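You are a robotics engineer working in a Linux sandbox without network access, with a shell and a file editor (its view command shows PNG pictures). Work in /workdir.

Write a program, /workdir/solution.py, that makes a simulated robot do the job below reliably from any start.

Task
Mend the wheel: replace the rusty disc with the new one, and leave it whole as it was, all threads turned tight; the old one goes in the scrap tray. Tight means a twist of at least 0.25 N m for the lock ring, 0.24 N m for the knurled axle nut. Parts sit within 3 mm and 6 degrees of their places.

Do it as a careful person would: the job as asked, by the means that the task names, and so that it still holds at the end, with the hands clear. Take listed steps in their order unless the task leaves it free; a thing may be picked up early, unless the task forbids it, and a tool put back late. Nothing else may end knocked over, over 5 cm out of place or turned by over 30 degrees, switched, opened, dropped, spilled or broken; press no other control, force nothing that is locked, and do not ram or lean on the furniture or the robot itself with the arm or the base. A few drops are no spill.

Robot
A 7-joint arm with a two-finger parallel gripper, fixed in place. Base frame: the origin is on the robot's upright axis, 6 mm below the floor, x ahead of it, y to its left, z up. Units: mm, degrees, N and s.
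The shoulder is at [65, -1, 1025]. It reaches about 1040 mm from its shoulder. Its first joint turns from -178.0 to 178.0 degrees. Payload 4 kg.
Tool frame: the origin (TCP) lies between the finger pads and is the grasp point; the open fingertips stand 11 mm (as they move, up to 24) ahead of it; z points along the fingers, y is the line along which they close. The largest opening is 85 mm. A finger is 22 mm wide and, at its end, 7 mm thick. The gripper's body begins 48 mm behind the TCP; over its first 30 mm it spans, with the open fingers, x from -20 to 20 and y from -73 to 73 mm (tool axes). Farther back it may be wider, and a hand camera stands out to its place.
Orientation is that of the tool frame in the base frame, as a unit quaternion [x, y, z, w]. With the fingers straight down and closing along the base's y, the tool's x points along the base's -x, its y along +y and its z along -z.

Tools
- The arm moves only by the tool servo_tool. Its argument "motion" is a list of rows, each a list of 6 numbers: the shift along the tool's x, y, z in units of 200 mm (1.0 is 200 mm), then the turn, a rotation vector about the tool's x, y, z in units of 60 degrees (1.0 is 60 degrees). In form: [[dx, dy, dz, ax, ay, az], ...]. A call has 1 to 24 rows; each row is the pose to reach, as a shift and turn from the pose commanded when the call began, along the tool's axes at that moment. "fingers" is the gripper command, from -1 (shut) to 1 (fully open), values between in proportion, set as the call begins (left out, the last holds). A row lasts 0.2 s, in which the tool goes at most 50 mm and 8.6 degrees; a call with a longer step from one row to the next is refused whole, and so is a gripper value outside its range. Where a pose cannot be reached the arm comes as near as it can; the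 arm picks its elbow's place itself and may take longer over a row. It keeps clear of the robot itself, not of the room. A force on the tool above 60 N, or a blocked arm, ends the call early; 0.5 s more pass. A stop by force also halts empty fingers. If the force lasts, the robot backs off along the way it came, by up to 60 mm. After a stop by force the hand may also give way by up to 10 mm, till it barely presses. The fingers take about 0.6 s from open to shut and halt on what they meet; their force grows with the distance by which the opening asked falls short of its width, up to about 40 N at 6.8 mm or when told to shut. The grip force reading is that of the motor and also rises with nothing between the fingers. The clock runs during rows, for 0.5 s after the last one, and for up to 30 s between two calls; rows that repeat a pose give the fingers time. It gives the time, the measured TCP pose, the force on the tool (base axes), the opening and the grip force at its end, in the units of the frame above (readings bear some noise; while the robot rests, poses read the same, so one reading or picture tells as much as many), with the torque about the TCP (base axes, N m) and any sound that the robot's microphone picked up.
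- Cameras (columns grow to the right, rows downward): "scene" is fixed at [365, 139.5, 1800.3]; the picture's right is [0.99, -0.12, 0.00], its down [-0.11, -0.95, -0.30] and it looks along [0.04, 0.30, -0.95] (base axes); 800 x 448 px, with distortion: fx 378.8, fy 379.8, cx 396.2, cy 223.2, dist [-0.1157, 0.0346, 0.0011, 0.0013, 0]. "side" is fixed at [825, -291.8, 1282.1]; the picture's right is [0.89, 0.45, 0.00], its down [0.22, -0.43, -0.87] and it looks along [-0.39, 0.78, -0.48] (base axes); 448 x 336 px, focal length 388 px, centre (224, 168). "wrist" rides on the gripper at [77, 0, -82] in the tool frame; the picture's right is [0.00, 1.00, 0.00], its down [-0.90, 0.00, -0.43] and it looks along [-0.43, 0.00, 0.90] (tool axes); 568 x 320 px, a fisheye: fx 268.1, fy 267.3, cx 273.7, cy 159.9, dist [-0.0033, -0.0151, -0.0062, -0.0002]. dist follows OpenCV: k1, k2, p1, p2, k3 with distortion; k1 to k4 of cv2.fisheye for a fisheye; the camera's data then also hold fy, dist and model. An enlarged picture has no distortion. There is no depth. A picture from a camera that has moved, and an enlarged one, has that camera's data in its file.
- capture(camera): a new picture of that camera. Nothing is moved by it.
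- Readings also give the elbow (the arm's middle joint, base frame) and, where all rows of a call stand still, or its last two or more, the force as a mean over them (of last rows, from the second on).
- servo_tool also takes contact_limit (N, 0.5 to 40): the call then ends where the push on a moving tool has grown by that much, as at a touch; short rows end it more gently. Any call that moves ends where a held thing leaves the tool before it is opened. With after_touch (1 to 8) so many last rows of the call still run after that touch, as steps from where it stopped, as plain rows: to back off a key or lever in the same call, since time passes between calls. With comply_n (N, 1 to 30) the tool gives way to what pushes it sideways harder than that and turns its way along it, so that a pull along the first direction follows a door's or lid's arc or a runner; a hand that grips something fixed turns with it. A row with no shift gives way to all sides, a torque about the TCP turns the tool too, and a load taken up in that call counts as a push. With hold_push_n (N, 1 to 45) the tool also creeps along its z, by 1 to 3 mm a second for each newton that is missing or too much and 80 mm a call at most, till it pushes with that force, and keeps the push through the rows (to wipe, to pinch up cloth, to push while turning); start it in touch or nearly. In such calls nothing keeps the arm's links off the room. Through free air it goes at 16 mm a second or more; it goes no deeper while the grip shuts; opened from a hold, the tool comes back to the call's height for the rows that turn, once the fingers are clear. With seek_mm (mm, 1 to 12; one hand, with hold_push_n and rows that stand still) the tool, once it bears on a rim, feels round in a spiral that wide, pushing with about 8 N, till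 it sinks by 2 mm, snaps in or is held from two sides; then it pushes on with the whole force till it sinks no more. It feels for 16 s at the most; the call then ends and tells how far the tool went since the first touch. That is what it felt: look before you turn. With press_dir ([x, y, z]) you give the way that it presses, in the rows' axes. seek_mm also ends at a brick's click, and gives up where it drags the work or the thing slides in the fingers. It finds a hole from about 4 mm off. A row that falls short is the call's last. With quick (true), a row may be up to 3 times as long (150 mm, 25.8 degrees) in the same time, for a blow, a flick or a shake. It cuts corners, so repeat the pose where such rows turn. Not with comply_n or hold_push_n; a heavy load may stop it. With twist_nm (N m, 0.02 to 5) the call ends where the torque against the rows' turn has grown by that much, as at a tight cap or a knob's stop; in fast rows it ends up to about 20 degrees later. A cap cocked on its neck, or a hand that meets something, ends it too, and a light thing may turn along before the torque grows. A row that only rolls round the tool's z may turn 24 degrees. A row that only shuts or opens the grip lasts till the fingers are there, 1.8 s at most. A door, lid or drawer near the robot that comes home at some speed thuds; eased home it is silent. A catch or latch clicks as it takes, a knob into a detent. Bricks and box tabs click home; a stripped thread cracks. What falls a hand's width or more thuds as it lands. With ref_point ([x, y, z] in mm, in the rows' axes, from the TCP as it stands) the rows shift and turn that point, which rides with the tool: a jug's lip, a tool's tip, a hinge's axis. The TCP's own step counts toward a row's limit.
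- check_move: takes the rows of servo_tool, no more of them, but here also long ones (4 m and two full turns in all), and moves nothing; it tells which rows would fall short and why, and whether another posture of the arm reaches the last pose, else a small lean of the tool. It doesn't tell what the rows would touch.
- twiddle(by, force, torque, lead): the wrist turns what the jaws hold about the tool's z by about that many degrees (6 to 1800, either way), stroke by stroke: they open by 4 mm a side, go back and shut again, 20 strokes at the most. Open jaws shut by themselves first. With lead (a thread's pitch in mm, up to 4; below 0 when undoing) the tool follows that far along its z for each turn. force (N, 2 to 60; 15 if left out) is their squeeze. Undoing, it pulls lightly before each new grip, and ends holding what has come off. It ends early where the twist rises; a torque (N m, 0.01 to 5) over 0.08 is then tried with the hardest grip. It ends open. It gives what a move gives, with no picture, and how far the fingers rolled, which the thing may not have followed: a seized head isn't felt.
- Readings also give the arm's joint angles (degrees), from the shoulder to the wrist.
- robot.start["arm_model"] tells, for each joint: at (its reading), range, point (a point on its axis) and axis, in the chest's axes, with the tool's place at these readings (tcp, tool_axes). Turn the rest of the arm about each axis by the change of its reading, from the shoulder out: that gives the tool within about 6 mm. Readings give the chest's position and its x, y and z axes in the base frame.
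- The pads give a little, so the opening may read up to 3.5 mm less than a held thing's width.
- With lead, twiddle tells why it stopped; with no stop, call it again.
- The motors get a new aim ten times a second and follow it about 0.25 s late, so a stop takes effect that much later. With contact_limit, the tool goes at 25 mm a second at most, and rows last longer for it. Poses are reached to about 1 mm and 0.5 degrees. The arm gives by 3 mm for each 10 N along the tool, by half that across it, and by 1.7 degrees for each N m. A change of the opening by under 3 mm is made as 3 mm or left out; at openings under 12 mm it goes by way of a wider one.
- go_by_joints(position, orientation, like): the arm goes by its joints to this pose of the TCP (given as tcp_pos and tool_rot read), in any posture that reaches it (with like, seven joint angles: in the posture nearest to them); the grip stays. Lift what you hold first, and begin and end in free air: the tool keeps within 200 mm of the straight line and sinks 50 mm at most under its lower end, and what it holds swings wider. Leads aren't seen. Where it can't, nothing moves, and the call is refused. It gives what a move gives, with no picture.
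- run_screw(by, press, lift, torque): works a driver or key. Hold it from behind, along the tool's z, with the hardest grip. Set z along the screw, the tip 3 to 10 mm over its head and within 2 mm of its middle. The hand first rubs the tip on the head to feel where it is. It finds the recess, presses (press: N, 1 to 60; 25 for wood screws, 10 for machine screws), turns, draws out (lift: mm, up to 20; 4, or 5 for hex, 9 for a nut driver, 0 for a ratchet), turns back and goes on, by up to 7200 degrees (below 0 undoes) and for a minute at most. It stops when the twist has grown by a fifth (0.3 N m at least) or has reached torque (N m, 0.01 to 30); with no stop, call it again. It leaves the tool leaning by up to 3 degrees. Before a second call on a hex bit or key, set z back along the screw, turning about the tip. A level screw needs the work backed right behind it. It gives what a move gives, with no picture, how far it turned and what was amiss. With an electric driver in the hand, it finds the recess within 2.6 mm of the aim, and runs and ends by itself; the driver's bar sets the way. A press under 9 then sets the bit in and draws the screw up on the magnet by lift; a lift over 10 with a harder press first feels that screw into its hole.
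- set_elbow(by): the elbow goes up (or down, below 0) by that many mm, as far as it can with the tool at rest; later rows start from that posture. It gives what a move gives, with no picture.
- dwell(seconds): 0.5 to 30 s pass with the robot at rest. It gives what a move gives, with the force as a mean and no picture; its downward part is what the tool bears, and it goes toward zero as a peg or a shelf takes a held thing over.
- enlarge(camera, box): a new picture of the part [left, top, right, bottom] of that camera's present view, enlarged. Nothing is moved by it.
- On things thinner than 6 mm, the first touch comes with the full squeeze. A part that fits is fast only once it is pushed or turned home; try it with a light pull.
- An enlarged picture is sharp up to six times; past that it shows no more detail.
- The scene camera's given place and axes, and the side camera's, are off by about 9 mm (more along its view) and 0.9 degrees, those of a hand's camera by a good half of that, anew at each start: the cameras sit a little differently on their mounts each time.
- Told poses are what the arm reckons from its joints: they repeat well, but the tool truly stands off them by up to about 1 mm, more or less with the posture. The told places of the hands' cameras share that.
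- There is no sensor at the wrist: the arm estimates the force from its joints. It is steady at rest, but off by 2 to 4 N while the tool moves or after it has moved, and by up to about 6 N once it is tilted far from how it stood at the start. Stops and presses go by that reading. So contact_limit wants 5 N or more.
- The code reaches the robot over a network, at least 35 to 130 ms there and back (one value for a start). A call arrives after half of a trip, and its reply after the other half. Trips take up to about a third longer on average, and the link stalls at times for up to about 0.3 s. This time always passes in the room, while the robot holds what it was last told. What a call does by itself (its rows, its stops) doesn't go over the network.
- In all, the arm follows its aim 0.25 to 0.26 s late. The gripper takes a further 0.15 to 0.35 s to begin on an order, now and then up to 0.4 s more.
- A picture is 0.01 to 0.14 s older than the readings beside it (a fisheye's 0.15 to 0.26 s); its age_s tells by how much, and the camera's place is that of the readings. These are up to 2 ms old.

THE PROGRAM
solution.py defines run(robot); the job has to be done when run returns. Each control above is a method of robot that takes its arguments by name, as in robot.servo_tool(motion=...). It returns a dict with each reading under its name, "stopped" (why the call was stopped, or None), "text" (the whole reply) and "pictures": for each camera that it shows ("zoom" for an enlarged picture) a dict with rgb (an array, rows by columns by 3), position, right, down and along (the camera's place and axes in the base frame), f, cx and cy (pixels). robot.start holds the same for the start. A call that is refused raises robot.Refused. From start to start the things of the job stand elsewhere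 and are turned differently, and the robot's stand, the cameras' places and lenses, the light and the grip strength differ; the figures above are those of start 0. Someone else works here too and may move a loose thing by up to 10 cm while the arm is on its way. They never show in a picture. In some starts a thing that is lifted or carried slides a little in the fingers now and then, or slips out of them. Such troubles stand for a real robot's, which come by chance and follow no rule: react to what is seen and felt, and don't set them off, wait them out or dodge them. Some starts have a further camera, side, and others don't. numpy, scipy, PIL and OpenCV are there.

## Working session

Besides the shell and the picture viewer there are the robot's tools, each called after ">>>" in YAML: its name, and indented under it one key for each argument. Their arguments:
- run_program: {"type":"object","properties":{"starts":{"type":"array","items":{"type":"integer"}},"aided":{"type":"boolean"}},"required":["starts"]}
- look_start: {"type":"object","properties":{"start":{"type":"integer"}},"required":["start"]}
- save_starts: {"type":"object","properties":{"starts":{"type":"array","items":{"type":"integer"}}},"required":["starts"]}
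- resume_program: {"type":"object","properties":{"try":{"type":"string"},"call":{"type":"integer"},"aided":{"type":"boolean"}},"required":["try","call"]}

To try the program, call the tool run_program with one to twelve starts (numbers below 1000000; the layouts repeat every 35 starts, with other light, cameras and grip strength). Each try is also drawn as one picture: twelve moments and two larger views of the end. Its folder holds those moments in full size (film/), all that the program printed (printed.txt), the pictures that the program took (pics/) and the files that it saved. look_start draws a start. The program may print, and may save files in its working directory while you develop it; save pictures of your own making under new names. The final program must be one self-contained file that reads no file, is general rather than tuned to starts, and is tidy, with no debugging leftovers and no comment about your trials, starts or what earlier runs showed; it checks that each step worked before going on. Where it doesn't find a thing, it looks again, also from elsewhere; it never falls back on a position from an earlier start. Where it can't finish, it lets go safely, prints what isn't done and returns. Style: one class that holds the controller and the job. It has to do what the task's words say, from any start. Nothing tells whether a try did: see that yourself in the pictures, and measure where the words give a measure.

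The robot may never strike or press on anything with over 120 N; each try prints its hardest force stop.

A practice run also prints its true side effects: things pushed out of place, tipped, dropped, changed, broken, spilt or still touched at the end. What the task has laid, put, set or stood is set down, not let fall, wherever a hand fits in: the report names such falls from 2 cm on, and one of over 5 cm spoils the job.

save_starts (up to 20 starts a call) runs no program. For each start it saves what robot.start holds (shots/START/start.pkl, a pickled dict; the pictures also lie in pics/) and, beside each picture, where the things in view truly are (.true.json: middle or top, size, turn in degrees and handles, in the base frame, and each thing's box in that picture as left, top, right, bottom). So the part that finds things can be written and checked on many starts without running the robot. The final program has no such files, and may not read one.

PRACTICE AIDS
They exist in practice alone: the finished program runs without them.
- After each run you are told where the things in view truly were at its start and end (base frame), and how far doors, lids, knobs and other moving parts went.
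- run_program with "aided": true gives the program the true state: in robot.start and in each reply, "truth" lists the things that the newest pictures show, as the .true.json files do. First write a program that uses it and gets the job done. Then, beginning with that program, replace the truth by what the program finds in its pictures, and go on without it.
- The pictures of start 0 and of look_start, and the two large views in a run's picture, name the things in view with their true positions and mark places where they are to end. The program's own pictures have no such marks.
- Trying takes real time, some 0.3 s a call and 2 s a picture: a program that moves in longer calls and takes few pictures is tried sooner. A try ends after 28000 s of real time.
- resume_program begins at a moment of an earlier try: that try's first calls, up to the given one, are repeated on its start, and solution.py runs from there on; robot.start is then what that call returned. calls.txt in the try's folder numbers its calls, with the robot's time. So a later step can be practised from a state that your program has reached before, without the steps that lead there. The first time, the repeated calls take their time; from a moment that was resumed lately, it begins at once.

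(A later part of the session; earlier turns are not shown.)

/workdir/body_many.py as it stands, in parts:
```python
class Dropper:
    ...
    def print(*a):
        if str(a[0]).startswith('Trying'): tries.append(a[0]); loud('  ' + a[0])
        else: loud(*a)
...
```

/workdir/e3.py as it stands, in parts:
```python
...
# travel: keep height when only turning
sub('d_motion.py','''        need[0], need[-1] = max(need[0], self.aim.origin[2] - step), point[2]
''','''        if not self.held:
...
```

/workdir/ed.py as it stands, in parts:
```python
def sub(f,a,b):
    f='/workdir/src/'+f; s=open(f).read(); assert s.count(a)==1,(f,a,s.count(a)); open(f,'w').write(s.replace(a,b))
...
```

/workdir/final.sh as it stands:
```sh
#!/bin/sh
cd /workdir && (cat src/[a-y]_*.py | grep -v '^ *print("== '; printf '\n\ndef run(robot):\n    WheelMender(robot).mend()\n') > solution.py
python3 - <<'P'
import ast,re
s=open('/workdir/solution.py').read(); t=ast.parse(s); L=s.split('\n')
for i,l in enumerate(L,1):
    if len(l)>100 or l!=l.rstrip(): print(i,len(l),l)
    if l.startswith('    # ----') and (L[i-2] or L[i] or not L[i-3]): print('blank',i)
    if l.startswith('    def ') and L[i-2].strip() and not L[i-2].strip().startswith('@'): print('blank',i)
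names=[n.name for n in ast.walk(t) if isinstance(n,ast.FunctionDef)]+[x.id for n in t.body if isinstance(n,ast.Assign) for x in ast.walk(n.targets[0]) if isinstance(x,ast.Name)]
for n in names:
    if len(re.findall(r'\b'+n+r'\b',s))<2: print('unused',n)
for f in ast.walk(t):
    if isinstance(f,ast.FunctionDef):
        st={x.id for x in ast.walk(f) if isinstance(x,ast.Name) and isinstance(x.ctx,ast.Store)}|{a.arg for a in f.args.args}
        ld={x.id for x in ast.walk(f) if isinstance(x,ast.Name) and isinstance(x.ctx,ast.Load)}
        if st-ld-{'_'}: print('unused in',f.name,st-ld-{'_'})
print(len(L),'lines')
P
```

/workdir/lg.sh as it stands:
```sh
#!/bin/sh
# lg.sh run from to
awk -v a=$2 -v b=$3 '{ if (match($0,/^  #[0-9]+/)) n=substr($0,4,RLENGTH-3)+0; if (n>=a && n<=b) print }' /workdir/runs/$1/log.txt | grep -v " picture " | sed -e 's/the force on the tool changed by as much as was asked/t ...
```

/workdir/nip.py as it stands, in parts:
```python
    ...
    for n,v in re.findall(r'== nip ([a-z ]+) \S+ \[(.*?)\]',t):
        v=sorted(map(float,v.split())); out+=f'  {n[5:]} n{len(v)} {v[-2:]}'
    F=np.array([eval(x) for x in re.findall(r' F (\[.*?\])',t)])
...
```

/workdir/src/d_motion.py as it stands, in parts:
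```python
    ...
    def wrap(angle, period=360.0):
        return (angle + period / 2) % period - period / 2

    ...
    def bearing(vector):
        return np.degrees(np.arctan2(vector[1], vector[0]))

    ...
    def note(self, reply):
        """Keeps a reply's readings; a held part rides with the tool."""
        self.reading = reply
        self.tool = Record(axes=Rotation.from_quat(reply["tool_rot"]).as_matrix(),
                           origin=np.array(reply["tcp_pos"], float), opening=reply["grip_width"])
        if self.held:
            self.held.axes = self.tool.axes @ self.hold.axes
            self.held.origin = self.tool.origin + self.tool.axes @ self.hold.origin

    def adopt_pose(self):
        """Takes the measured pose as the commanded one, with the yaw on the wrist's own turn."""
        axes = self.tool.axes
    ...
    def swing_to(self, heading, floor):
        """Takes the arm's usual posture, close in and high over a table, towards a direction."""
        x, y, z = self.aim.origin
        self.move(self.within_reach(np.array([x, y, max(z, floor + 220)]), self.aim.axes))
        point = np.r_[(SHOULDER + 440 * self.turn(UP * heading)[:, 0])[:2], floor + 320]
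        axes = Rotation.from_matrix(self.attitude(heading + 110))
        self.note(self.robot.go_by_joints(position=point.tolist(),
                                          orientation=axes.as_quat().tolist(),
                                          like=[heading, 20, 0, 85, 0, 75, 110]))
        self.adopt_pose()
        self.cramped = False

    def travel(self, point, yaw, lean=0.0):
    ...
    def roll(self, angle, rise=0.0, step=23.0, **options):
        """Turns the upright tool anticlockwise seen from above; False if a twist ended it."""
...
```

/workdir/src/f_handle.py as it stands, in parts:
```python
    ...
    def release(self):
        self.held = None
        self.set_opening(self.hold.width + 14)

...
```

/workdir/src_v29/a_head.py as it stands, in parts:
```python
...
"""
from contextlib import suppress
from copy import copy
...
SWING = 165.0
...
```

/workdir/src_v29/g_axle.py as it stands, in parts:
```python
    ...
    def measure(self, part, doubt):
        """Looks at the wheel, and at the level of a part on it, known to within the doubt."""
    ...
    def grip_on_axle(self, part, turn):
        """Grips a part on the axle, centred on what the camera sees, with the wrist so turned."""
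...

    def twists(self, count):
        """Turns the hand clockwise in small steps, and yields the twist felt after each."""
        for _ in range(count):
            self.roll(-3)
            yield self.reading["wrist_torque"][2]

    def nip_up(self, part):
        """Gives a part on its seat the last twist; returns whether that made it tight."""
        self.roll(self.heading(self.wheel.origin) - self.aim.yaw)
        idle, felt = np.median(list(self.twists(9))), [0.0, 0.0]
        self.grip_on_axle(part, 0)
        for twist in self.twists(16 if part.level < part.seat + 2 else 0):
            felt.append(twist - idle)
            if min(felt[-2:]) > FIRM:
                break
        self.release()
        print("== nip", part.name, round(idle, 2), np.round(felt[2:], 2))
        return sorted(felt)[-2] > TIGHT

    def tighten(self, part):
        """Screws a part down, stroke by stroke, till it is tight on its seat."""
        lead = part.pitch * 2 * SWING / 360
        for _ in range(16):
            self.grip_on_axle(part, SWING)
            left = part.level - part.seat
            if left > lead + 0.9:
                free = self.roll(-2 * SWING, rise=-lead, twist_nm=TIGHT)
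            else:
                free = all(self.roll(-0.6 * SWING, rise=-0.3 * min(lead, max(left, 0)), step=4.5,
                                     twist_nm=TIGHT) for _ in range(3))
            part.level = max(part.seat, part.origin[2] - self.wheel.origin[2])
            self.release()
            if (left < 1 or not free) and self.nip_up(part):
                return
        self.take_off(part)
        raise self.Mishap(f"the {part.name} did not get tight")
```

View /workdir/runs/030_start50/film.png

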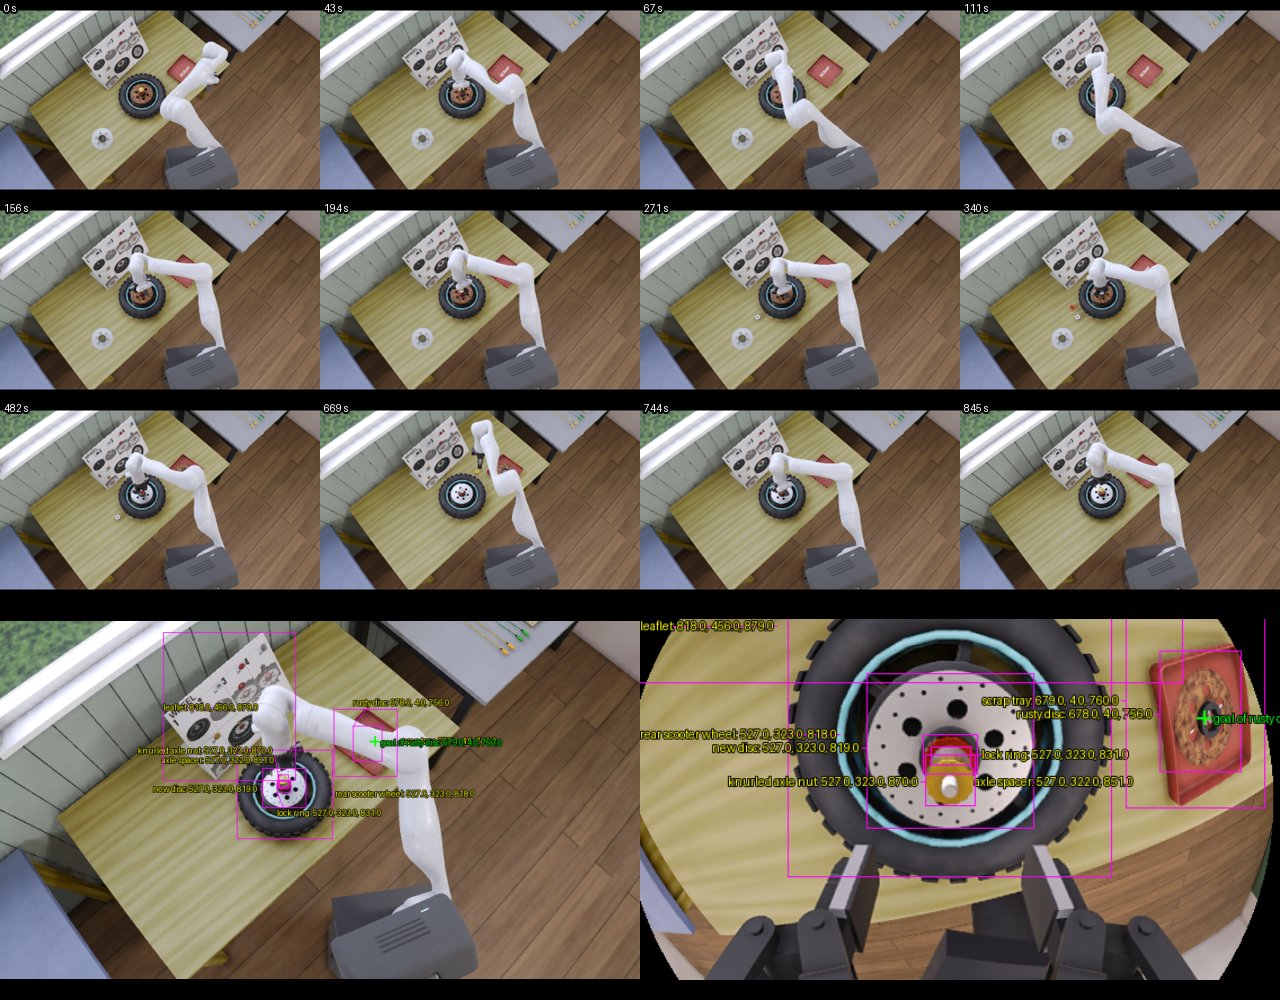

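```bash
cd /workdir && grep -h "== nip" runs/030_start4[689]/log.txt runs/030_start54/log.txt; grep -v picture runs/030_start48/log.txt | awk '/== depth lock ring/{p=1} /== depth spacer/{p=0} p' | grep -E "level|twist_n|nip" | sed -e 's/  */ /g' | cut -c1-130; grep -v picture runs/030_start48/log.txt | awk '/== depth lock ring/{p=1} /== depth spacer/{p=0} p' | grep -o "Tz \S* g \S*" | awk '{printf "%s%s ", $2, ($4<45?"g":"")}'
```

```text
== nip lock ring -0.2 [0.21 0.38 0.59 0.81]
== nip axle nut -0.13 [ 0.08  0.01  0.29  0.46  0.8   0.47  0.44  0.45  0.49  0.25  0.15 -0.02  0.17  0.45  0.64  0.61]
== nip lock ring -0.16 []
== nip lock ring -0.04 []
== nip lock ring -0.22 [0.22 0.23 0.17 0.09 0.09 0.1  0.08 0.28 0.24 0.24 0.23 0.25 0.23 0.24 0.17 0.22]
== nip lock ring -0.2 [0.64 0.59]
== nip axle nut -0.14 [ 0.44  0.36  0.15 -0.01 -0.07  0.14  0.36  0.45  0.56  0.48  0.4   0.38  0.24  0.24  0.18  0.05]
== nip lock ring 0.17 [-0.14  0.07 -0.04 -0.1  -0.01  0.06 -0.06 -0.02 -0.05 -0.01 -0.09  0.01  0.13  0.05  0.05  0.24]
== nip lock ring 0.15 [ 0.45  0.33  0.11 -0.05  0.4   0.35  0.81  0.8 ]
== nip axle nut 0.15 [0.53 0.59]
== nip lock ring 0.03 [0.65 0.64]
== nip axle nut 0.06 []
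== nip axle nut 0.09 [0.11 0.37 0.42 0.38 0.4  0.4  0.49 0.24 0.24 0.14 0.07 0.01 0.15 0.37 0.57 0.56]
== level lock ring 82.65 [0.22 0.28] 19.0 27.6
== level lock ring 82.85 [-0.53 0.12] 19.0 27.6
 #292 498s [575.8, 372.9, 845.4] y230.6 [0.2 0.2] F [1.0, -1.4, 0.8] Tz -0.2 g 40.3 39.0 {'twist_n': 0.35}
== level lock ring 81.86 [-0.45 0.12] 19.0 57.8
 #300 514s [575.3, 372.6, 845.2] y74.9 [0. 0.] F [0.0, -2.3, -1.0] Tz 0.04 g 40.3 38.5 {'twist_n': 0.35}
== level lock ring 81.18 [0.12 0.31] 19.0 -68.1
== nip lock ring -0.16 []
== level lock ring 81.35 [-0.46 0.13] 19.0 -67.9
 #325 539s [576.0, 372.6, 845.4] y177.0 [0. 0.1] F [2.3, -1.8, 3.1] Tz -0.1 g 41.4 38.6 {'twist_n': 0.35}
== level lock ring 81.04 [0.21 0.35] 19.0 -91.3
== nip lock ring -0.04 []
== level lock ring 81.2 [-0.51 0.19] 19.0 -91.2
 #350 566s [575.6, 372.6, 844.8] y78.6 [0. 0.2] F [-0.4, -2.4, 0.7] Tz 0.11 g 40.3 38.5 {'twist_n': 0.35}
== level lock ring 80.92 [0.24 0.35] 19.0 146.8
== nip lock ring -0.22 [0.22 0.23 0.17 0.09 0.09 0.1 0.08 0.28 0.24 0.24 0.23 0.25 0.23 0.24 0.17 0.22]
== level lock ring 80.84 [-0.49 0.16] 19.0 98.9
 #391 613s [575.3, 372.5, 844.1] y231.0 [-0. 0.1] F [0.6, -4.9, 2.2] Tz -0.07 g 41.4 38.2 {'twist_n': 0.35}
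== level lock ring 79.98 [-0.52 0.15] 19.0 128.9
 #399 629s [575.3, 373.1, 843.8] y102.4 [0.1 0.2] F [1.6, -0.8, 0.0] Tz 0.09 g 41.4 38.6 {'twist_n': 0.35}
 #400 630s [575.4, 373.1, 843.7] y93.6 [0.2 0.1] F [-1.1, -0.9, 3.1] Tz -0.51 g 41.4 38.3 {'twist_n': 0.35}
== level lock ring 79.49 [0.15 0.3 ] 19.0 21.3
== nip lock ring -0.2 [0.64 0.59]
-0.02 0.06 -0.16 -0.17 -0.2g -0.2g -0.16 -0.37 -0.33 -0.35g 0.04g 0.08 -0.12 -0.12 -0.25 -0.16 -0.16 -0.09 -0.13 -0.14 -0.16 -0.22 0.02 0.06 0.14g 0.04 -0.25 -0.22 -0.24g -0.1g -0.12 -0.04 -0.04 -0.04 -0.01 -0.04 -0.06 -0.06 -0.06 -0.06 -0.02 -0.06 -0.07 -0.09g -0.08 -0.2 -0.28 -0.27g 0.11g 0.14 -0.08 -0.12 -0.07 -0.22 -0.25 -0.2 -0.22 -0.23 -0.27 -0.2 -0.01 -0.02 -0.08g 0.0g 0.01g -0.05g -0.13g -0.13g -0.12g -0.14g 0.06g 0.02g 0.02g 0.01g 0.03g 0.01g 0.02g -0.05g 0.0g -0.03 -0.22 -0.22 -0.16g -0.07g -0.11 -0.06 -0.08 -0.07g 0.09g -0.51g -0.14 -0.17 -0.12 -0.2 -0.18 -0.21 -0.24 -0.14 -0.24 -0.2 -0.15 -0.03 -0.06 0.02g 0.44g 0.39g -0.05 -0.06 -0.06 -0.22 -0.22g -0.08g 0.0g 0.0g -0.27g -0.28g -0.23g -0.06g -0.1g -0.05g -0.24g -0.13g 
```

```bash
cd /workdir && python3 - <<'E'
from ed import *
s=open('src/g_axle.py').read()
i=s.index('    def twists('); j=s.index('    def tighten(')
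s=s[:i]+'''    def nip_up(self, part):
        """Gives a part on its seat the last twist, in small steps. Returns whether it is tight:
        it bore a firm twist, or it was felt to resist and seen to stay behind the fingers."""
        self.grip_on_axle(part, 0)
        idle, felt = np.mean(self.idle_twists), [0.0]
        while part.level < part.seat + 2 and len(felt) <= 13 and min(felt[-2:]) < FIRM:
            self.roll(-part.period / 8)
            felt.append(self.reading["wrist_torque"][2] - idle)
        unhindered = self.bearing(part.axes[:, 0])
        self.release()
        self.measure(part, 2.5)
        lag = self.wrap(self.bearing(part.axes[:, 0]) - unhindered, part.period)
        print("== nip", part.name, round(idle, 2), np.round(felt[1:], 2), round(lag, 1))
        return min(felt[-2:]) >= FIRM or (max(felt) > TIGHT and abs(lag) > 4)

'''+s[j:]
s=s.replace('twist_nm=TIGHT','twist_nm=SNUG').replace('''        for _ in range(16):
            self.grip_on_axle(part, SWING)''','''        for _ in range(24):
            self.grip_on_axle(part, SWING)''')
open('src/g_axle.py','w').write(s)
s=open('src/a_head.py').read()
i=s.index('TIGHT = '); j=s.index('\n\nclass')
s=s[:i]+'''
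# Twists in N m, with margins for the drift of the reading.
TIGHT = 0.4  # the least that a tight part has to bear
SNUG = 0.45  # ends a stroke
FIRM = 0.55  # ends the last twist, unless the fingers slip first
'''+s[j:]
s=s.replace('from contextlib','from collections import deque\nfrom contextlib').replace('''        self.cramped = False
''','''        self.idle_twists = deque(maxlen=20)
        self.cramped = False
''')
open('src/a_head.py','w').write(s)
sub('d_motion.py','''            self.held.origin = self.tool.origin + self.tool.axes @ self.hold.origin
''','''            self.held.origin = self.tool.origin + self.tool.axes @ self.hold.origin
        else:
            self.idle_twists.append(reply["wrist_torque"][2])
''')
E
./final.sh; ./mk.sh body.py; sed -i "s/for n,v in re.findall(r'== nip (\[a-z \]+) \\\\S+ \\\\\[(.\*?)\\\\\]',t):/for n,v,lag in re.findall(r'== nip ([a-z ]+) \\\\S+ \\\\[(.*?)\\\\] (\\\\S+)',t):/; s/{v\[-2:\]}'/{v[-2:]} lag {lag}'/" nip.py; cat nip.py
```

```text
unused run
unused __init__
1304 lines
import glob,re,sys,numpy as np
for f in sorted(glob.glob(f'runs/{sys.argv[1]}_*/log.txt')):
    t=open(f).read(); out=f.split('/')[1]
    for n,v,lag in re.findall(r'== nip ([a-z ]+) \S+ \[(.*?)\] (\S+)',t):
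        v=sorted(map(float,v.split())); out+=f'  {n[5:]} n{len(v)} {v[-2:]} lag {lag}'
    F=np.array([eval(x) for x in re.findall(r' F (\[.*?\])',t)])
    print(out,' maxF %.0f'%np.linalg.norm(F,axis=1).max(), 'cal',re.search(r'== cal (\d\.\d\d)',t).group(1))
```

>>> run_program:
  starts: [48,57,58,59,60,61,62,63,64,65,66,67]
  aided: true

```text
start 48: the program ran to its end; ended at 838 s after 481 calls; force stops 0; side effects: none; picture: runs/031_start48/film.png
truly, at the start (base frame, mm): rear scooter wheel middle [576.0, 373.0, 810.0], turned -42.0 degrees; new disc middle [271.0, 636.0, 745.0], turned 98.0 degrees; axle spacer middle [576.0, 373.0, 844.0], turned -42.0 degrees; lock ring middle [576.0, 373.0, 824.0], turned -42.0 degrees; knurled axle nut middle [576.0, 373.0, 865.0], turned -173.0 degrees; rusty disc middle [576.0, 373.0, 812.0], turned -42.0 degrees; scrap tray top [733.0, 80.0, 743.0], turned -66.0 degrees
truly, at the end (base frame, mm): rear scooter wheel middle [575.0, 372.0, 810.0], turned -42.0 degrees; new disc middle [575.0, 372.0, 812.0], turned 19.0 degrees; axle spacer middle [575.0, 372.0, 844.0], turned -44.0 degrees; lock ring middle [575.0, 372.0, 824.0], turned 129.0 degrees; knurled axle nut middle [575.0, 372.0, 862.0], turned -137.0 degrees; rusty disc middle [735.0, 81.0, 749.0], turned -71.0 degrees; scrap tray top [733.0, 80.0, 743.0], turned -66.0 degrees; leaflet middle [897.0, 525.0, 872.0], turned -60.0 degrees; scrap tray middle [733.0, 80.0, 753.0], turned -66.0 degrees
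Trying again: the lock ring is not where it was. #262
The wheel is mended. #478

start 57: the program ran to its end; ended at 820 s after 507 calls; force stops 0; side effects: none; picture: runs/031_start57/film.png
truly, at the start (base frame, mm): rear scooter wheel middle [383.0, 434.0, 813.0], turned -50.0 degrees; new disc middle [180.0, 763.0, 747.0], turned 43.0 degrees; axle spacer middle [383.0, 434.0, 846.0], turned -50.0 degrees; lock ring middle [383.0, 434.0, 826.0], turned -50.0 degrees; knurled axle nut middle [383.0, 434.0, 865.0], turned 117.0 degrees; rusty disc middle [383.0, 434.0, 814.0], turned -50.0 degrees; scrap tray top [621.0, 257.0, 745.0], turned -43.0 degrees
truly, at the end (base frame, mm): rear scooter wheel middle [383.0, 434.0, 813.0], turned -50.0 degrees; new disc middle [383.0, 434.0, 814.0], turned -109.0 degrees; axle spacer middle [383.0, 433.0, 846.0], turned -50.0 degrees; lock ring middle [383.0, 434.0, 826.0], turned 9.0 degrees; knurled axle nut middle [383.0, 434.0, 865.0], turned 101.0 degrees; rusty disc middle [622.0, 256.0, 751.0], turned -83.0 degrees; scrap tray top [621.0, 257.0, 745.0], turned -43.0 degrees; leaflet middle [594.0, 672.0, 874.0], turned -47.0 degrees; scrap tray middle [621.0, 257.0, 755.0], turned -43.0 degrees
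The wheel is mended. #504

start 58: the program ran to its end; ended at 818 s after 490 calls; force stops 0; side effects: none; picture: runs/031_start58/film.png
truly, at the start (base frame, mm): rear scooter wheel middle [530.0, 470.0, 816.0], turned -51.0 degrees; new disc middle [285.0, 634.0, 751.0], turned 84.0 degrees; axle spacer middle [530.0, 470.0, 850.0], turned -51.0 degrees; lock ring middle [530.0, 470.0, 830.0], turned -51.0 degrees; knurled axle nut middle [530.0, 470.0, 870.0], turned 19.0 degrees; rusty disc middle [530.0, 470.0, 818.0], turned -51.0 degrees; scrap tray top [787.0, 233.0, 749.0], turned -18.0 degrees; scrap tray middle [787.0, 233.0, 759.0], turned -18.0 degrees
truly, at the end (base frame, mm): rear scooter wheel middle [530.0, 470.0, 816.0], turned -51.0 degrees; new disc middle [530.0, 470.0, 818.0], turned 8.0 degrees; axle spacer middle [530.0, 470.0, 850.0], turned -103.0 degrees; lock ring middle [530.0, 470.0, 830.0], turned 7.0 degrees; knurled axle nut middle [530.0, 470.0, 868.0], turned -152.0 degrees; rusty disc middle [785.0, 229.0, 755.0], turned -79.0 degrees; scrap tray top [787.0, 233.0, 749.0], turned -18.0 degrees; leaflet middle [702.0, 732.0, 877.0], turned -41.0 degrees; scrap tray middle [787.0, 233.0, 759.0], turned -18.0 degrees
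Trying again: the spacer is not where it was. #345
The wheel is mended. #487

start 59: the program ran to its end; ended at 883 s after 514 calls; force stops 0; side effects: none; picture: runs/031_start59/film.png
truly, at the start (base frame, mm): rear scooter wheel middle [467.0, 407.0, 820.0], turned -37.0 degrees; new disc middle [236.0, 598.0, 754.0], turned -88.0 degrees; axle spacer middle [467.0, 407.0, 853.0], turned -37.0 degrees; lock ring middle [467.0, 407.0, 834.0], turned 42.0 degrees; knurled axle nut middle [467.0, 407.0, 872.0], turned -37.0 degrees; rusty disc middle [467.0, 407.0, 821.0], turned -37.0 degrees; scrap tray top [767.0, 250.0, 752.0], turned -58.0 degrees
truly, at the end (base frame, mm): rear scooter wheel middle [467.0, 407.0, 820.0], turned -37.0 degrees; new disc middle [467.0, 407.0, 821.0], turned -157.0 degrees; axle spacer middle [467.0, 407.0, 853.0], turned -23.0 degrees; lock ring middle [467.0, 407.0, 833.0], turned -121.0 degrees; knurled axle nut middle [467.0, 407.0, 872.0], turned -54.0 degrees; rusty disc middle [796.0, 1.0, 754.0], turned -82.0 degrees; scrap tray top [767.0, 250.0, 752.0], turned -58.0 degrees; leaflet middle [737.0, 680.0, 881.0], turned -39.0 degrees; scrap tray middle [767.0, 250.0, 762.0], turned -58.0 degrees
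Trying again: the rusty disc is not in the tray. #242
The wheel is mended. #511

start 60: the program ran to its end; ended at 822 s after 507 calls; force stops 0; side effects: none; picture: runs/031_start60/film.png
truly, at the start (base frame, mm): rear scooter wheel middle [429.0, 547.0, 810.0], turned -43.0 degrees; new disc middle [154.0, 776.0, 745.0], turned 11.0 degrees; axle spacer middle [429.0, 547.0, 844.0], turned -43.0 degrees; lock ring middle [429.0, 547.0, 824.0], turned -43.0 degrees; knurled axle nut middle [429.0, 547.0, 865.0], turned 177.0 degrees; rusty disc middle [429.0, 547.0, 812.0], turned -43.0 degrees; scrap tray top [675.0, 381.0, 743.0], turned -39.0 degrees
truly, at the end (base frame, mm): rear scooter wheel middle [429.0, 546.0, 810.0], turned -43.0 degrees; new disc middle [430.0, 546.0, 812.0], turned -104.0 degrees; axle spacer middle [429.0, 546.0, 844.0], turned -44.0 degrees; lock ring middle [429.0, 546.0, 824.0], turned 21.0 degrees; knurled axle nut middle [429.0, 546.0, 862.0], turned -147.0 degrees; rusty disc middle [675.0, 381.0, 749.0], turned -67.0 degrees; scrap tray top [675.0, 381.0, 743.0], turned -39.0 degrees; leaflet middle [642.0, 774.0, 871.0], turned -38.0 degrees; scrap tray middle [675.0, 381.0, 753.0], turned -39.0 degrees
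Trying again: the new disc is not where it was. #236
The wheel is mended. #504

start 61: the program ran to its end; ended at 967 s after 568 calls; force stops 0; side effects: none; picture: runs/031_start61/film.png
truly, at the start (base frame, mm): rear scooter wheel middle [726.0, -64.0, 819.0], turned -100.0 degrees; new disc middle [890.0, 260.0, 753.0], turned -13.0 degrees; axle spacer middle [726.0, -64.0, 852.0], turned -100.0 degrees; lock ring middle [726.0, -64.0, 833.0], turned 177.0 degrees; knurled axle nut middle [726.0, -64.0, 871.0], turned 49.0 degrees; rusty disc middle [726.0, -64.0, 820.0], turned -100.0 degrees; scrap tray top [565.0, -387.0, 751.0], turned -102.0 degrees
truly, at the end (base frame, mm): rear scooter wheel middle [726.0, -64.0, 819.0], turned -100.0 degrees; new disc middle [726.0, -64.0, 820.0], turned -100.0 degrees; axle spacer middle [726.0, -64.0, 852.0], turned -100.0 degrees; lock ring middle [726.0, -64.0, 832.0], turned -88.0 degrees; knurled axle nut middle [726.0, -64.0, 871.0], turned 168.0 degrees; rusty disc middle [566.0, -389.0, 757.0], turned 152.0 degrees; scrap tray top [565.0, -387.0, 751.0], turned -102.0 degrees; leaflet middle [962.0, -309.0, 880.0], turned -105.0 degrees; scrap tray middle [565.0, -387.0, 761.0], turned -102.0 degrees
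Trying again: the rusty disc slipped out of the fingers. #220
Trying again: the rusty disc slipped out of the fingers. #241
Trying again: the axle nut slipped out of the fingers. #451
The wheel is mended. #565

start 62: the program ran to its end; ended at 810 s after 486 calls; force stops 0; side effects: none; picture: runs/031_start62/film.png
truly, at the start (base frame, mm): rear scooter wheel middle [525.0, 467.0, 807.0], turned -57.0 degrees; new disc middle [230.0, 670.0, 741.0], turned 92.0 degrees; axle spacer middle [525.0, 467.0, 840.0], turned -57.0 degrees; lock ring middle [525.0, 467.0, 820.0], turned -57.0 degrees; knurled axle nut middle [525.0, 467.0, 859.0], turned 159.0 degrees; rusty disc middle [525.0, 467.0, 808.0], turned -57.0 degrees; scrap tray top [657.0, 132.0, 739.0], turned -35.0 degrees
truly, at the end (base frame, mm): rear scooter wheel middle [525.0, 467.0, 807.0], turned -57.0 degrees; new disc middle [525.0, 466.0, 808.0], turned 2.0 degrees; axle spacer middle [524.0, 466.0, 840.0], turned 121.0 degrees; lock ring middle [525.0, 467.0, 820.0], turned 5.0 degrees; knurled axle nut middle [525.0, 467.0, 859.0], turned 153.0 degrees; rusty disc middle [656.0, 132.0, 745.0], turned -90.0 degrees; scrap tray top [657.0, 132.0, 739.0], turned -35.0 degrees; leaflet middle [858.0, 597.0, 868.0], turned -53.0 degrees; scrap tray middle [657.0, 132.0, 749.0], turned -35.0 degrees
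The wheel is mended. #483

start 63: the program ran to its end; ended at 790 s after 482 calls; force stops 0; side effects: none; picture: runs/031_start63/film.png
truly, at the start (base frame, mm): rear scooter wheel middle [468.0, 447.0, 820.0], turned -34.0 degrees; new disc middle [244.0, 661.0, 754.0], turned -18.0 degrees; axle spacer middle [468.0, 447.0, 853.0], turned -34.0 degrees; lock ring middle [468.0, 447.0, 833.0], turned -34.0 degrees; knurled axle nut middle [468.0, 447.0, 872.0], turned -34.0 degrees; rusty disc middle [468.0, 447.0, 821.0], turned -34.0 degrees; scrap tray top [699.0, 240.0, 752.0], turned -43.0 degrees
truly, at the end (base frame, mm): rear scooter wheel middle [468.0, 447.0, 820.0], turned -34.0 degrees; new disc middle [468.0, 446.0, 821.0], turned -94.0 degrees; axle spacer middle [467.0, 447.0, 853.0], turned 66.0 degrees; lock ring middle [468.0, 447.0, 833.0], turned 34.0 degrees; knurled axle nut middle [468.0, 447.0, 872.0], turned 99.0 degrees; rusty disc middle [701.0, 240.0, 758.0], turned -61.0 degrees; scrap tray top [699.0, 240.0, 752.0], turned -43.0 degrees; leaflet middle [757.0, 617.0, 881.0], turned -46.0 degrees; scrap tray middle [699.0, 240.0, 762.0], turned -43.0 degrees
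The wheel is mended. #479

start 64: the program ran to its end; ended at 762 s after 469 calls; force stops 0; side effects: none; picture: runs/031_start64/film.png
truly, at the start (base frame, mm): rear scooter wheel middle [334.0, 547.0, 802.0], turned -21.0 degrees; new disc middle [-14.0, 626.0, 737.0], turned -102.0 degrees; axle spacer middle [334.0, 547.0, 836.0], turned -21.0 degrees; lock ring middle [334.0, 547.0, 816.0], turned 128.0 degrees; knurled axle nut middle [334.0, 547.0, 856.0], turned -174.0 degrees; rusty disc middle [334.0, 547.0, 804.0], turned -21.0 degrees; scrap tray top [688.0, 375.0, 735.0], turned -59.0 degrees
truly, at the end (base frame, mm): rear scooter wheel middle [334.0, 547.0, 802.0], turned -21.0 degrees; new disc middle [334.0, 548.0, 804.0], turned 159.0 degrees; axle spacer middle [334.0, 548.0, 836.0], turned -26.0 degrees; lock ring middle [334.0, 547.0, 816.0], turned -140.0 degrees; knurled axle nut middle [334.0, 547.0, 854.0], turned -134.0 degrees; rusty disc middle [689.0, 375.0, 741.0], turned -54.0 degrees; scrap tray top [688.0, 375.0, 735.0], turned -59.0 degrees; leaflet middle [578.0, 756.0, 863.0], turned -33.0 degrees
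The wheel is mended. #466

start 65: the program ran to its end; ended at 659 s after 377 calls; force stops 0; side effects: none; picture: runs/031_start65/film.png
truly, at the start (base frame, mm): rear scooter wheel middle [350.0, 623.0, 806.0], turned -53.0 degrees; new disc middle [95.0, 757.0, 741.0], turned -54.0 degrees; axle spacer middle [350.0, 623.0, 840.0], turned -53.0 degrees; lock ring middle [350.0, 623.0, 820.0], turned 129.0 degrees; knurled axle nut middle [350.0, 623.0, 858.0], turned -53.0 degrees; rusty disc middle [350.0, 623.0, 808.0], turned -53.0 degrees; scrap tray top [642.0, 431.0, 739.0], turned -28.0 degrees
truly, at the end (base frame, mm): rear scooter wheel middle [350.0, 623.0, 806.0], turned -53.0 degrees; new disc middle [694.0, 221.0, 741.0], turned -85.0 degrees; axle spacer middle [134.0, 628.0, 747.0], turned -96.0 degrees; lock ring middle [469.0, 353.0, 741.0], turned 170.0 degrees; knurled axle nut middle [439.0, 427.0, 741.0], turned 168.0 degrees; rusty disc middle [642.0, 430.0, 745.0], turned -81.0 degrees; scrap tray top [642.0, 431.0, 739.0], turned -28.0 degrees; scrap tray middle [642.0, 431.0, 749.0], turned -28.0 degrees
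Trying again: the lock ring slipped out of the fingers. #195
Trying again: the wheel is not where it was. #302
Stopped: the wheel was not found. Not done: fit the new disc; screw the lock ring tight; put the spacer back; screw the axle nut tight. #367

start 66: the program ran to its end; ended at 815 s after 495 calls; force stops 0; side effects: none; picture: runs/031_start66/film.png
truly, at the start (base frame, mm): rear scooter wheel middle [546.0, 160.0, 812.0], turned -58.0 degrees; new disc middle [361.0, 519.0, 746.0], turned -99.0 degrees; axle spacer middle [546.0, 160.0, 845.0], turned -58.0 degrees; lock ring middle [546.0, 160.0, 825.0], turned -5.0 degrees; knurled axle nut middle [546.0, 160.0, 865.0], turned -9.0 degrees; rusty disc middle [546.0, 160.0, 813.0], turned -58.0 degrees; scrap tray top [593.0, -184.0, 744.0], turned -108.0 degrees
truly, at the end (base frame, mm): rear scooter wheel middle [545.0, 160.0, 812.0], turned -58.0 degrees; new disc middle [545.0, 160.0, 813.0], turned -178.0 degrees; axle spacer middle [545.0, 160.0, 845.0], turned -95.0 degrees; lock ring middle [545.0, 160.0, 825.0], turned 62.0 degrees; knurled axle nut middle [545.0, 160.0, 864.0], turned -1.0 degrees; rusty disc middle [592.0, -184.0, 750.0], turned -95.0 degrees; scrap tray top [593.0, -184.0, 744.0], turned -108.0 degrees; leaflet middle [936.0, 175.0, 873.0], turned -75.0 degrees; scrap tray middle [593.0, -184.0, 754.0], turned -108.0 degrees
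Trying again: the spacer is not where it was. #352
The wheel is mended. #492

start 67: the program ran to its end; ended at 1820 s after 777 calls; force stops 0; side effects: none; picture: runs/031_start67/film.png
truly, at the start (base frame, mm): rear scooter wheel middle [600.0, 290.0, 821.0], turned -70.0 degrees; new disc middle [440.0, 553.0, 755.0], turned -8.0 degrees; axle spacer middle [600.0, 290.0, 854.0], turned -70.0 degrees; lock ring middle [600.0, 290.0, 834.0], turned -70.0 degrees; knurled axle nut middle [600.0, 290.0, 876.0], turned -93.0 degrees; rusty disc middle [600.0, 290.0, 822.0], turned -70.0 degrees; scrap tray top [801.0, 7.0, 753.0], turned -63.0 degrees
truly, at the end (base frame, mm): rear scooter wheel middle [600.0, 290.0, 821.0], turned -70.0 degrees; new disc middle [600.0, 290.0, 822.0], turned -70.0 degrees; axle spacer middle [600.0, 290.0, 854.0], turned -56.0 degrees; lock ring middle [600.0, 290.0, 834.0], turned -42.0 degrees; knurled axle nut middle [600.0, 290.0, 873.0], turned -149.0 degrees; rusty disc middle [782.0, -4.0, 759.0], turned -98.0 degrees; scrap tray top [801.0, 7.0, 753.0], turned -63.0 degrees; leaflet middle [903.0, 447.0, 882.0], turned -59.0 degrees; scrap tray middle [801.0, 7.0, 763.0], turned -63.0 degrees
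Trying again: the axle nut slipped out of the fingers. #113
Trying again: the axle nut is not where it was. #197
Trying again: the axle nut is not where it was. #286
Trying again: the fingers missed the axle nut. #311
Trying again: the axle nut is not where it was. #319
Trying again: the axle nut is not where it was. #635
Trying again: the axle nut slipped out of the fingers. #658
The wheel is mended. #774
```

```bash
cd /workdir && python3 nip.py 031 | cut -c5-; ./lg.sh 031_start59 50 275 | grep -E "tray|Trying|gap rusty" | cut -c1-110; grep -E "^  #2(3[0-9]|4[0-2]) picture" runs/031_start59/log.txt | tr '\n' ' '; echo; ./lg.sh 031_start65 295 370 | grep -E "fit wheel" | cut -c1-70 | head -12
```

```text
start48  ring n3 [0.73, 0.76] lag 0.9  nut n9 [0.64, 0.67] lag 0.2  maxF 9 cal 0.93
start57  ring n7 [0.68, 0.83] lag 6.9  nut n5 [0.55, 0.66] lag 12.5  maxF 9 cal 0.92
start58  ring n4 [0.57, 0.6] lag 5.9  nut n13 [0.45, 0.52] lag 11.5  maxF 8 cal 0.91
start59  ring n8 [0.63, 0.74] lag 9.5  nut n5 [0.57, 0.62] lag -12.4  maxF 6 cal 0.91
start60  ring n3 [0.69, 0.75] lag 3.9  nut n9 [0.56, 0.56] lag 1.0  maxF 8 cal 0.91
start61  ring n10 [0.56, 0.57] lag -1.9  nut n4 [0.69, 0.71] lag 11.3  maxF 7 cal 0.93
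start62  ring n5 [0.66, 0.68] lag 7.6  nut n13 [0.59, 0.72] lag -11.3  maxF 7 cal 0.91
start63  ring n7 [0.61, 0.62] lag 2.6  nut n4 [0.56, 0.58] lag 6.0  maxF 8 cal 0.92
start64  ring n11 [0.7, 0.71] lag 3.7  nut n13 [0.48, 0.65] lag 12.2  maxF 8 cal 0.90
start65  maxF 8 cal 0.92
start66  ring n8 [0.65, 0.75] lag 8.7  nut n8 [0.58, 0.6] lag -2.4  maxF 7 cal 0.91
start67  ring n5 [0.62, 0.68] lag 4.3  nut n10 [0.56, 0.72] lag 1.3  maxF 6 cal 0.93
== tray 0.99 0.93 [765.31 248.73 748.6 ]
== gap rusty disc -7.9
== tray 1.0 0.55 [767.43 251.49 748.72]
== tray 0.68 0.97 [796.02 1.78 742.85]
== in tray 164.43772366339456 187.3130733764651 3.848969047469566 3.7215130446689415e-06
Trying again: the rusty disc is not in the tray.
== gap rusty disc -4.0
== tray 0.67 0.95 [742.91 230.44 751.56]
== tray 0.39 0.68 [473.5 124.89 751.83]
== tray 0.53 1.0 [898.72 111.35 743.19]
== tray 0.72 0.94 [787.87 -10.1 744.34]
== in tray 13.63328011448946 1.0354223966596088 -0.7632036278986677 2.122447627911835e-05
  #236 picture 57 zoom   #242 picture 58 wrist 
== fit wheel 0.23 [348.27 624.39 796.67] 0.0 9
== fit wheel 0.0 [355. 635. 806.38] 0.0 9
== fit wheel 0.23 [621.03 458.68 789.67] 0.0 9
== fit wheel 0.0 [355. 620. 806.38] 0.0 9
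== fit wheel 0.13 [691.64 693.17 814.94] 0.0 9
== fit wheel 0.0 [355. 630. 806.38] 0.0 9
== fit wheel 0.0 [615. 445. 806.38] 0.0 0
== fit wheel 0.0 [355. 630. 806.38] 0.0 9
== fit wheel 0.09 [778.14 175.58 793.32] 0.0 9
== fit wheel 0.0 [360. 630. 806.38] 0.0 9
== fit wheel 0.42 [582.19 492.1 800.37] 0.0 9
== fit wheel 0.0 [350. 620. 806.38] 0.0 9
```

```bash
cd /workdir && grep -E "^  #(29[0-9]|30[0-9]|31[0-2]) picture" runs/031_start65/log.txt | tr '\n' ' '; grep -E "^  #(25[0-9]|26[0-9]) picture" runs/031_start59/log.txt | tr '\n' ' '; cat pv.py; ./lg.sh 031_start65 290 303 | cut -c1-140
```

```text
  #291 picture 67 zoom   #300 picture 68 zoom   #302 picture 69 zoom   #306 picture 70 wrist   #307 picture 71 zoom   #308 picture 72 zoom   #311 picture 73 wrist   #312 picture 74 zoom   #250 picture 60 zoom   #263 picture 61 zoom   #269 picture 62 wrist # pv.py run:call[,call..] ... -> sheet of the pictures taken at those calls
from off import *
import re
ims=[]
for a in sys.argv[1:]:
    run,calls=a.split(':'); g=run_views(run)
    idx={int(x):int(y) for x,y in re.findall(r'#(\d+) picture (\d+)',open(f'runs/{run}/log.txt').read())}
    want=[]
    for c in calls.split(','):
        lo,hi=(c.split('-')+[c])[:2]; want+=[k for k in idx if int(lo)<=k<=int(hi)]
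    for c in want:
        v=g(idx[c]); k=450/max(v.rgb.shape[:2]); im=cv2.resize(v.rgb[:,:,::-1],None,fx=k,fy=k,interpolation=cv2.INTER_AREA); cv2.putText(im,f'{run[-2:]} #{c} v{idx[c]}',(5,20),0,0.6,(0,255,255),2); ims.append(im)
sheet(ims,min(4,len(ims)))
== fit new disc 0.97 [675.45 218.12 740.54] 0.3 0
== fit new disc 0.97 [675.48 218.13 740.66] 0.0 0
 #292 529s [675.4, 218.4, 784.7] y49.4 [0.2 0.1] F [-0.5, -1.4, 3.4] Tz -0.23 g 61.9 0.0 
 #293 532s [675.2, 218.4, 760.2] y49.4 [0.2 0.1] F [-2.4, -1.8, 2.0] Tz -0.04 g 61.9 0.1 {'contact': 8.0}
 #294 533s [675.3, 218.5, 760.8] y49.3 [0.2 0.1] F [-2.4, -1.3, 2.1] Tz -0.02 g 50.0 40.6 {'fingers': -1.0}
 truth new disc [675.0, 217.0, 755.0] -92.0 0
 #295 535s [675.2, 217.5, 775.2] y49.4 [0.2 0.1] F [-0.3, -0.9, -1.8] Tz -0.37 g 50.0 40.3 {'contact': 14}
 truth new disc [675.0, 218.0, 819.0] -92.0 0
 #296 537s [675.4, 218.3, 839.0] y49.4 [0.2 0.2] F [-0.6, 1.2, -0.8] Tz -0.18 g 50.0 40.5 
 truth new disc [472.0, 395.0, 819.0] -104.0 0
 #297 541s [472.5, 395.4, 839.0] y37.3 [ 0.1 -0.1] F [-0.2, -1.5, 0.0] Tz -0.27 g 50.0 40.4 
 truth new disc [321.0, 528.0, 897.0] -113.0 0
 #298 545s [320.6, 528.6, 917.4] y28.2 [ 0.1 -0.2] F [-1.9, -2.3, -2.2] Tz -0.17 g 50.0 40.5 
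== hold before [-0.26 0.33 26.14] 0.20830346659421609
== fit new disc 0.89 [320.74 528.11 896.39] 0.4 0
== hold after [ 0.1 0.11 25.91] 0.2586693663296564 0.000890459074368545
== fit wheel 0.23 [348.27 624.39 796.67] 0.0 9
Trying again: the wheel is not where it was.
 truth new disc [321.0, 528.0, 939.0] -117.0 0
 #303 550s [320.6, 527.8, 960.6] y28.2 [-0.1 0.2] F [-0.7, 0.5, -1.5] Tz -0.14 g 49.6 39.1 
 truth new disc [349.0, 623.0, 939.0] -80.0 0
```

```bash
cd /workdir && python3 pv.py 031_start59:242,269 031_start65:302
```

```text
(no output)
```

View /workdir/pics/a.png

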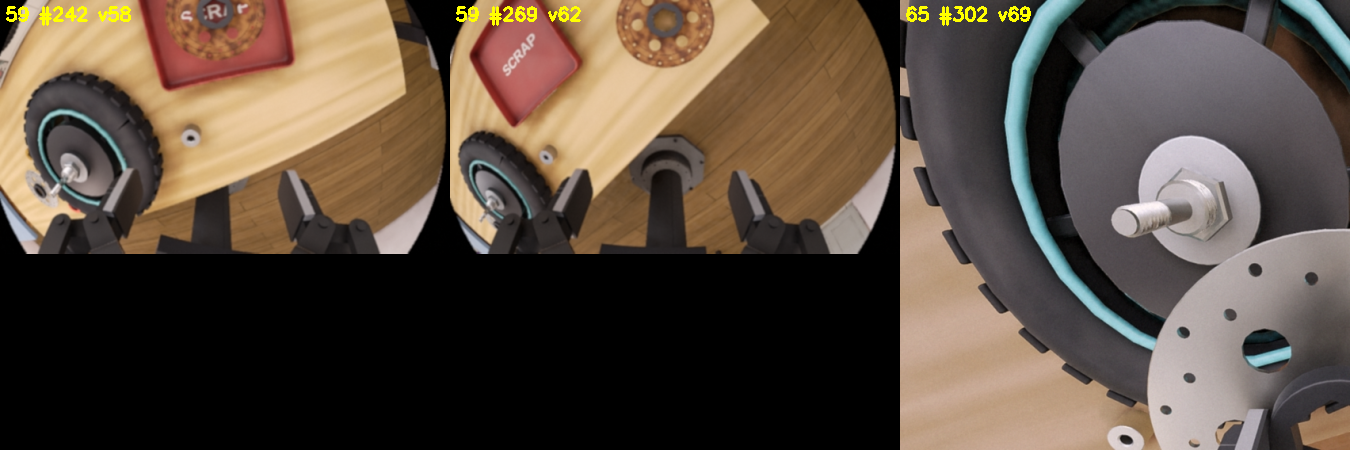

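```bash
cd /workdir && ./lg.sh 031_start65 193 215 | cut -c1-125 | grep -v "^ #20[0-9]\|fit wheel"; grep -h "^== tray" runs/0{17,18,19,24,29,30,31}_*/log.txt | awk '{s=$3; sh=$4; k=(s>0.9?"hi":s>0.8?"0.8":s>0.7?"0.7":"low") (sh>0.7?" full":" part"); n[k]++} END{for(k in n) print k,n[k]}'; grep "^== tray 0\.[78]" runs/0{17,18,19,24,29,30,31}_*/log.txt | cut -c6-
```

```text
 #193 336s [349.6, 622.7, 841.2] y260.0 [0. 0.2] F [0.4, -0.7, 1.6] Tz -0.22 g 41.6 41.1 {'fingers': -1.0}
 #194 342s [349.8, 622.5, 842.1] y230.3 [-0.3 0. ] F [0.3, -1.5, 1.9] Tz -0.29 g 41.6 40.8 
 #195 345s [349.7, 623.0, 853.2] y230.1 [0.1 0. ] F [0.2, 0.2, 2.1] Tz -0.48 g 10.1 19.1 {'contact': 8.0}
 | stopped in row 8: the held thing left the tool
Trying again: the lock ring slipped out of the fingers.
 #196 346s [350.2, 622.7, 852.8] y230.1 [0.1 0. ] F [1.0, 0.0, 2.8] Tz -0.33 g 24.3 0.1 {'fingers': -0.43}
 #197 347s [349.6, 622.4, 915.0] y230.2 [0. 0.] F [-0.9, -1.6, 0.3] Tz -0.4 g 24.3 0.1 
 #198 348s [349.3, 622.5, 959.1] y230.2 [-0. 0.1] F [1.1, -1.4, 0.2] Tz -0.19 g 24.3 0.1 
 #199 350s [349.6, 622.4, 959.2] y230.1 [0.1 0. ] F [0.7, -1.8, 0.7] Tz -0.19 g 85.1 0.0 {'fingers': 1.0}
== likely [(0.44, array([342., 621., 848.])), (0.42, array([706., 736., 745.])), (0.4, array([349., 639., 879.])), (0.4, arra
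== fit lock ring 0.83 [349.6 622.54 823.09] 0.2 210
== fit lock ring 0.82 [349.54 622.26 823.57] 0.0 0
== level lock ring 82.69 [-0.15 -0.29] 6.7 17.4
 #210 385s [349.8, 622.4, 903.4] y259.8 [0. 0.] F [-1.4, -0.8, 2.0] Tz 0.08 g 56.4 0.0 
 #211 388s [349.7, 622.7, 843.8] y259.8 [0. 0.] F [-0.9, -0.7, 2.9] Tz -0.22 g 56.4 0.0 {'contact': 8.0}
== fit lock ring 0.86 [349.36 622.43 823.55] 0.0 0
== level lock ring 82.67 [-0.13 -0.25] 6.7 17.4
 #215 391s [349.4, 622.6, 841.8] y259.8 [0. 0.] F [-0.4, -1.1, 2.1] Tz -0.17 g 56.4 0.0 
hi part 8
0.8 full 3
low full 7
hi full 63
0.7 full 3
low part 3
024_start41/log.txt:== tray 0.85 0.88 [ 145.6  -745.72  745.7 ]
029_start42/log.txt:== tray 0.8 0.93 [728.25 222.29 737.15]
029_start44/log.txt:== tray 0.88 1.0 [779.67  72.64 741.67]
031_start58/log.txt:== tray 0.89 1.0 [785.27 230.41 745.7 ]
031_start59/log.txt:== tray 0.72 0.94 [787.87 -10.1  744.34]
031_start67/log.txt:== tray 0.78 1.0 [782.52  -2.6  749.57]
```

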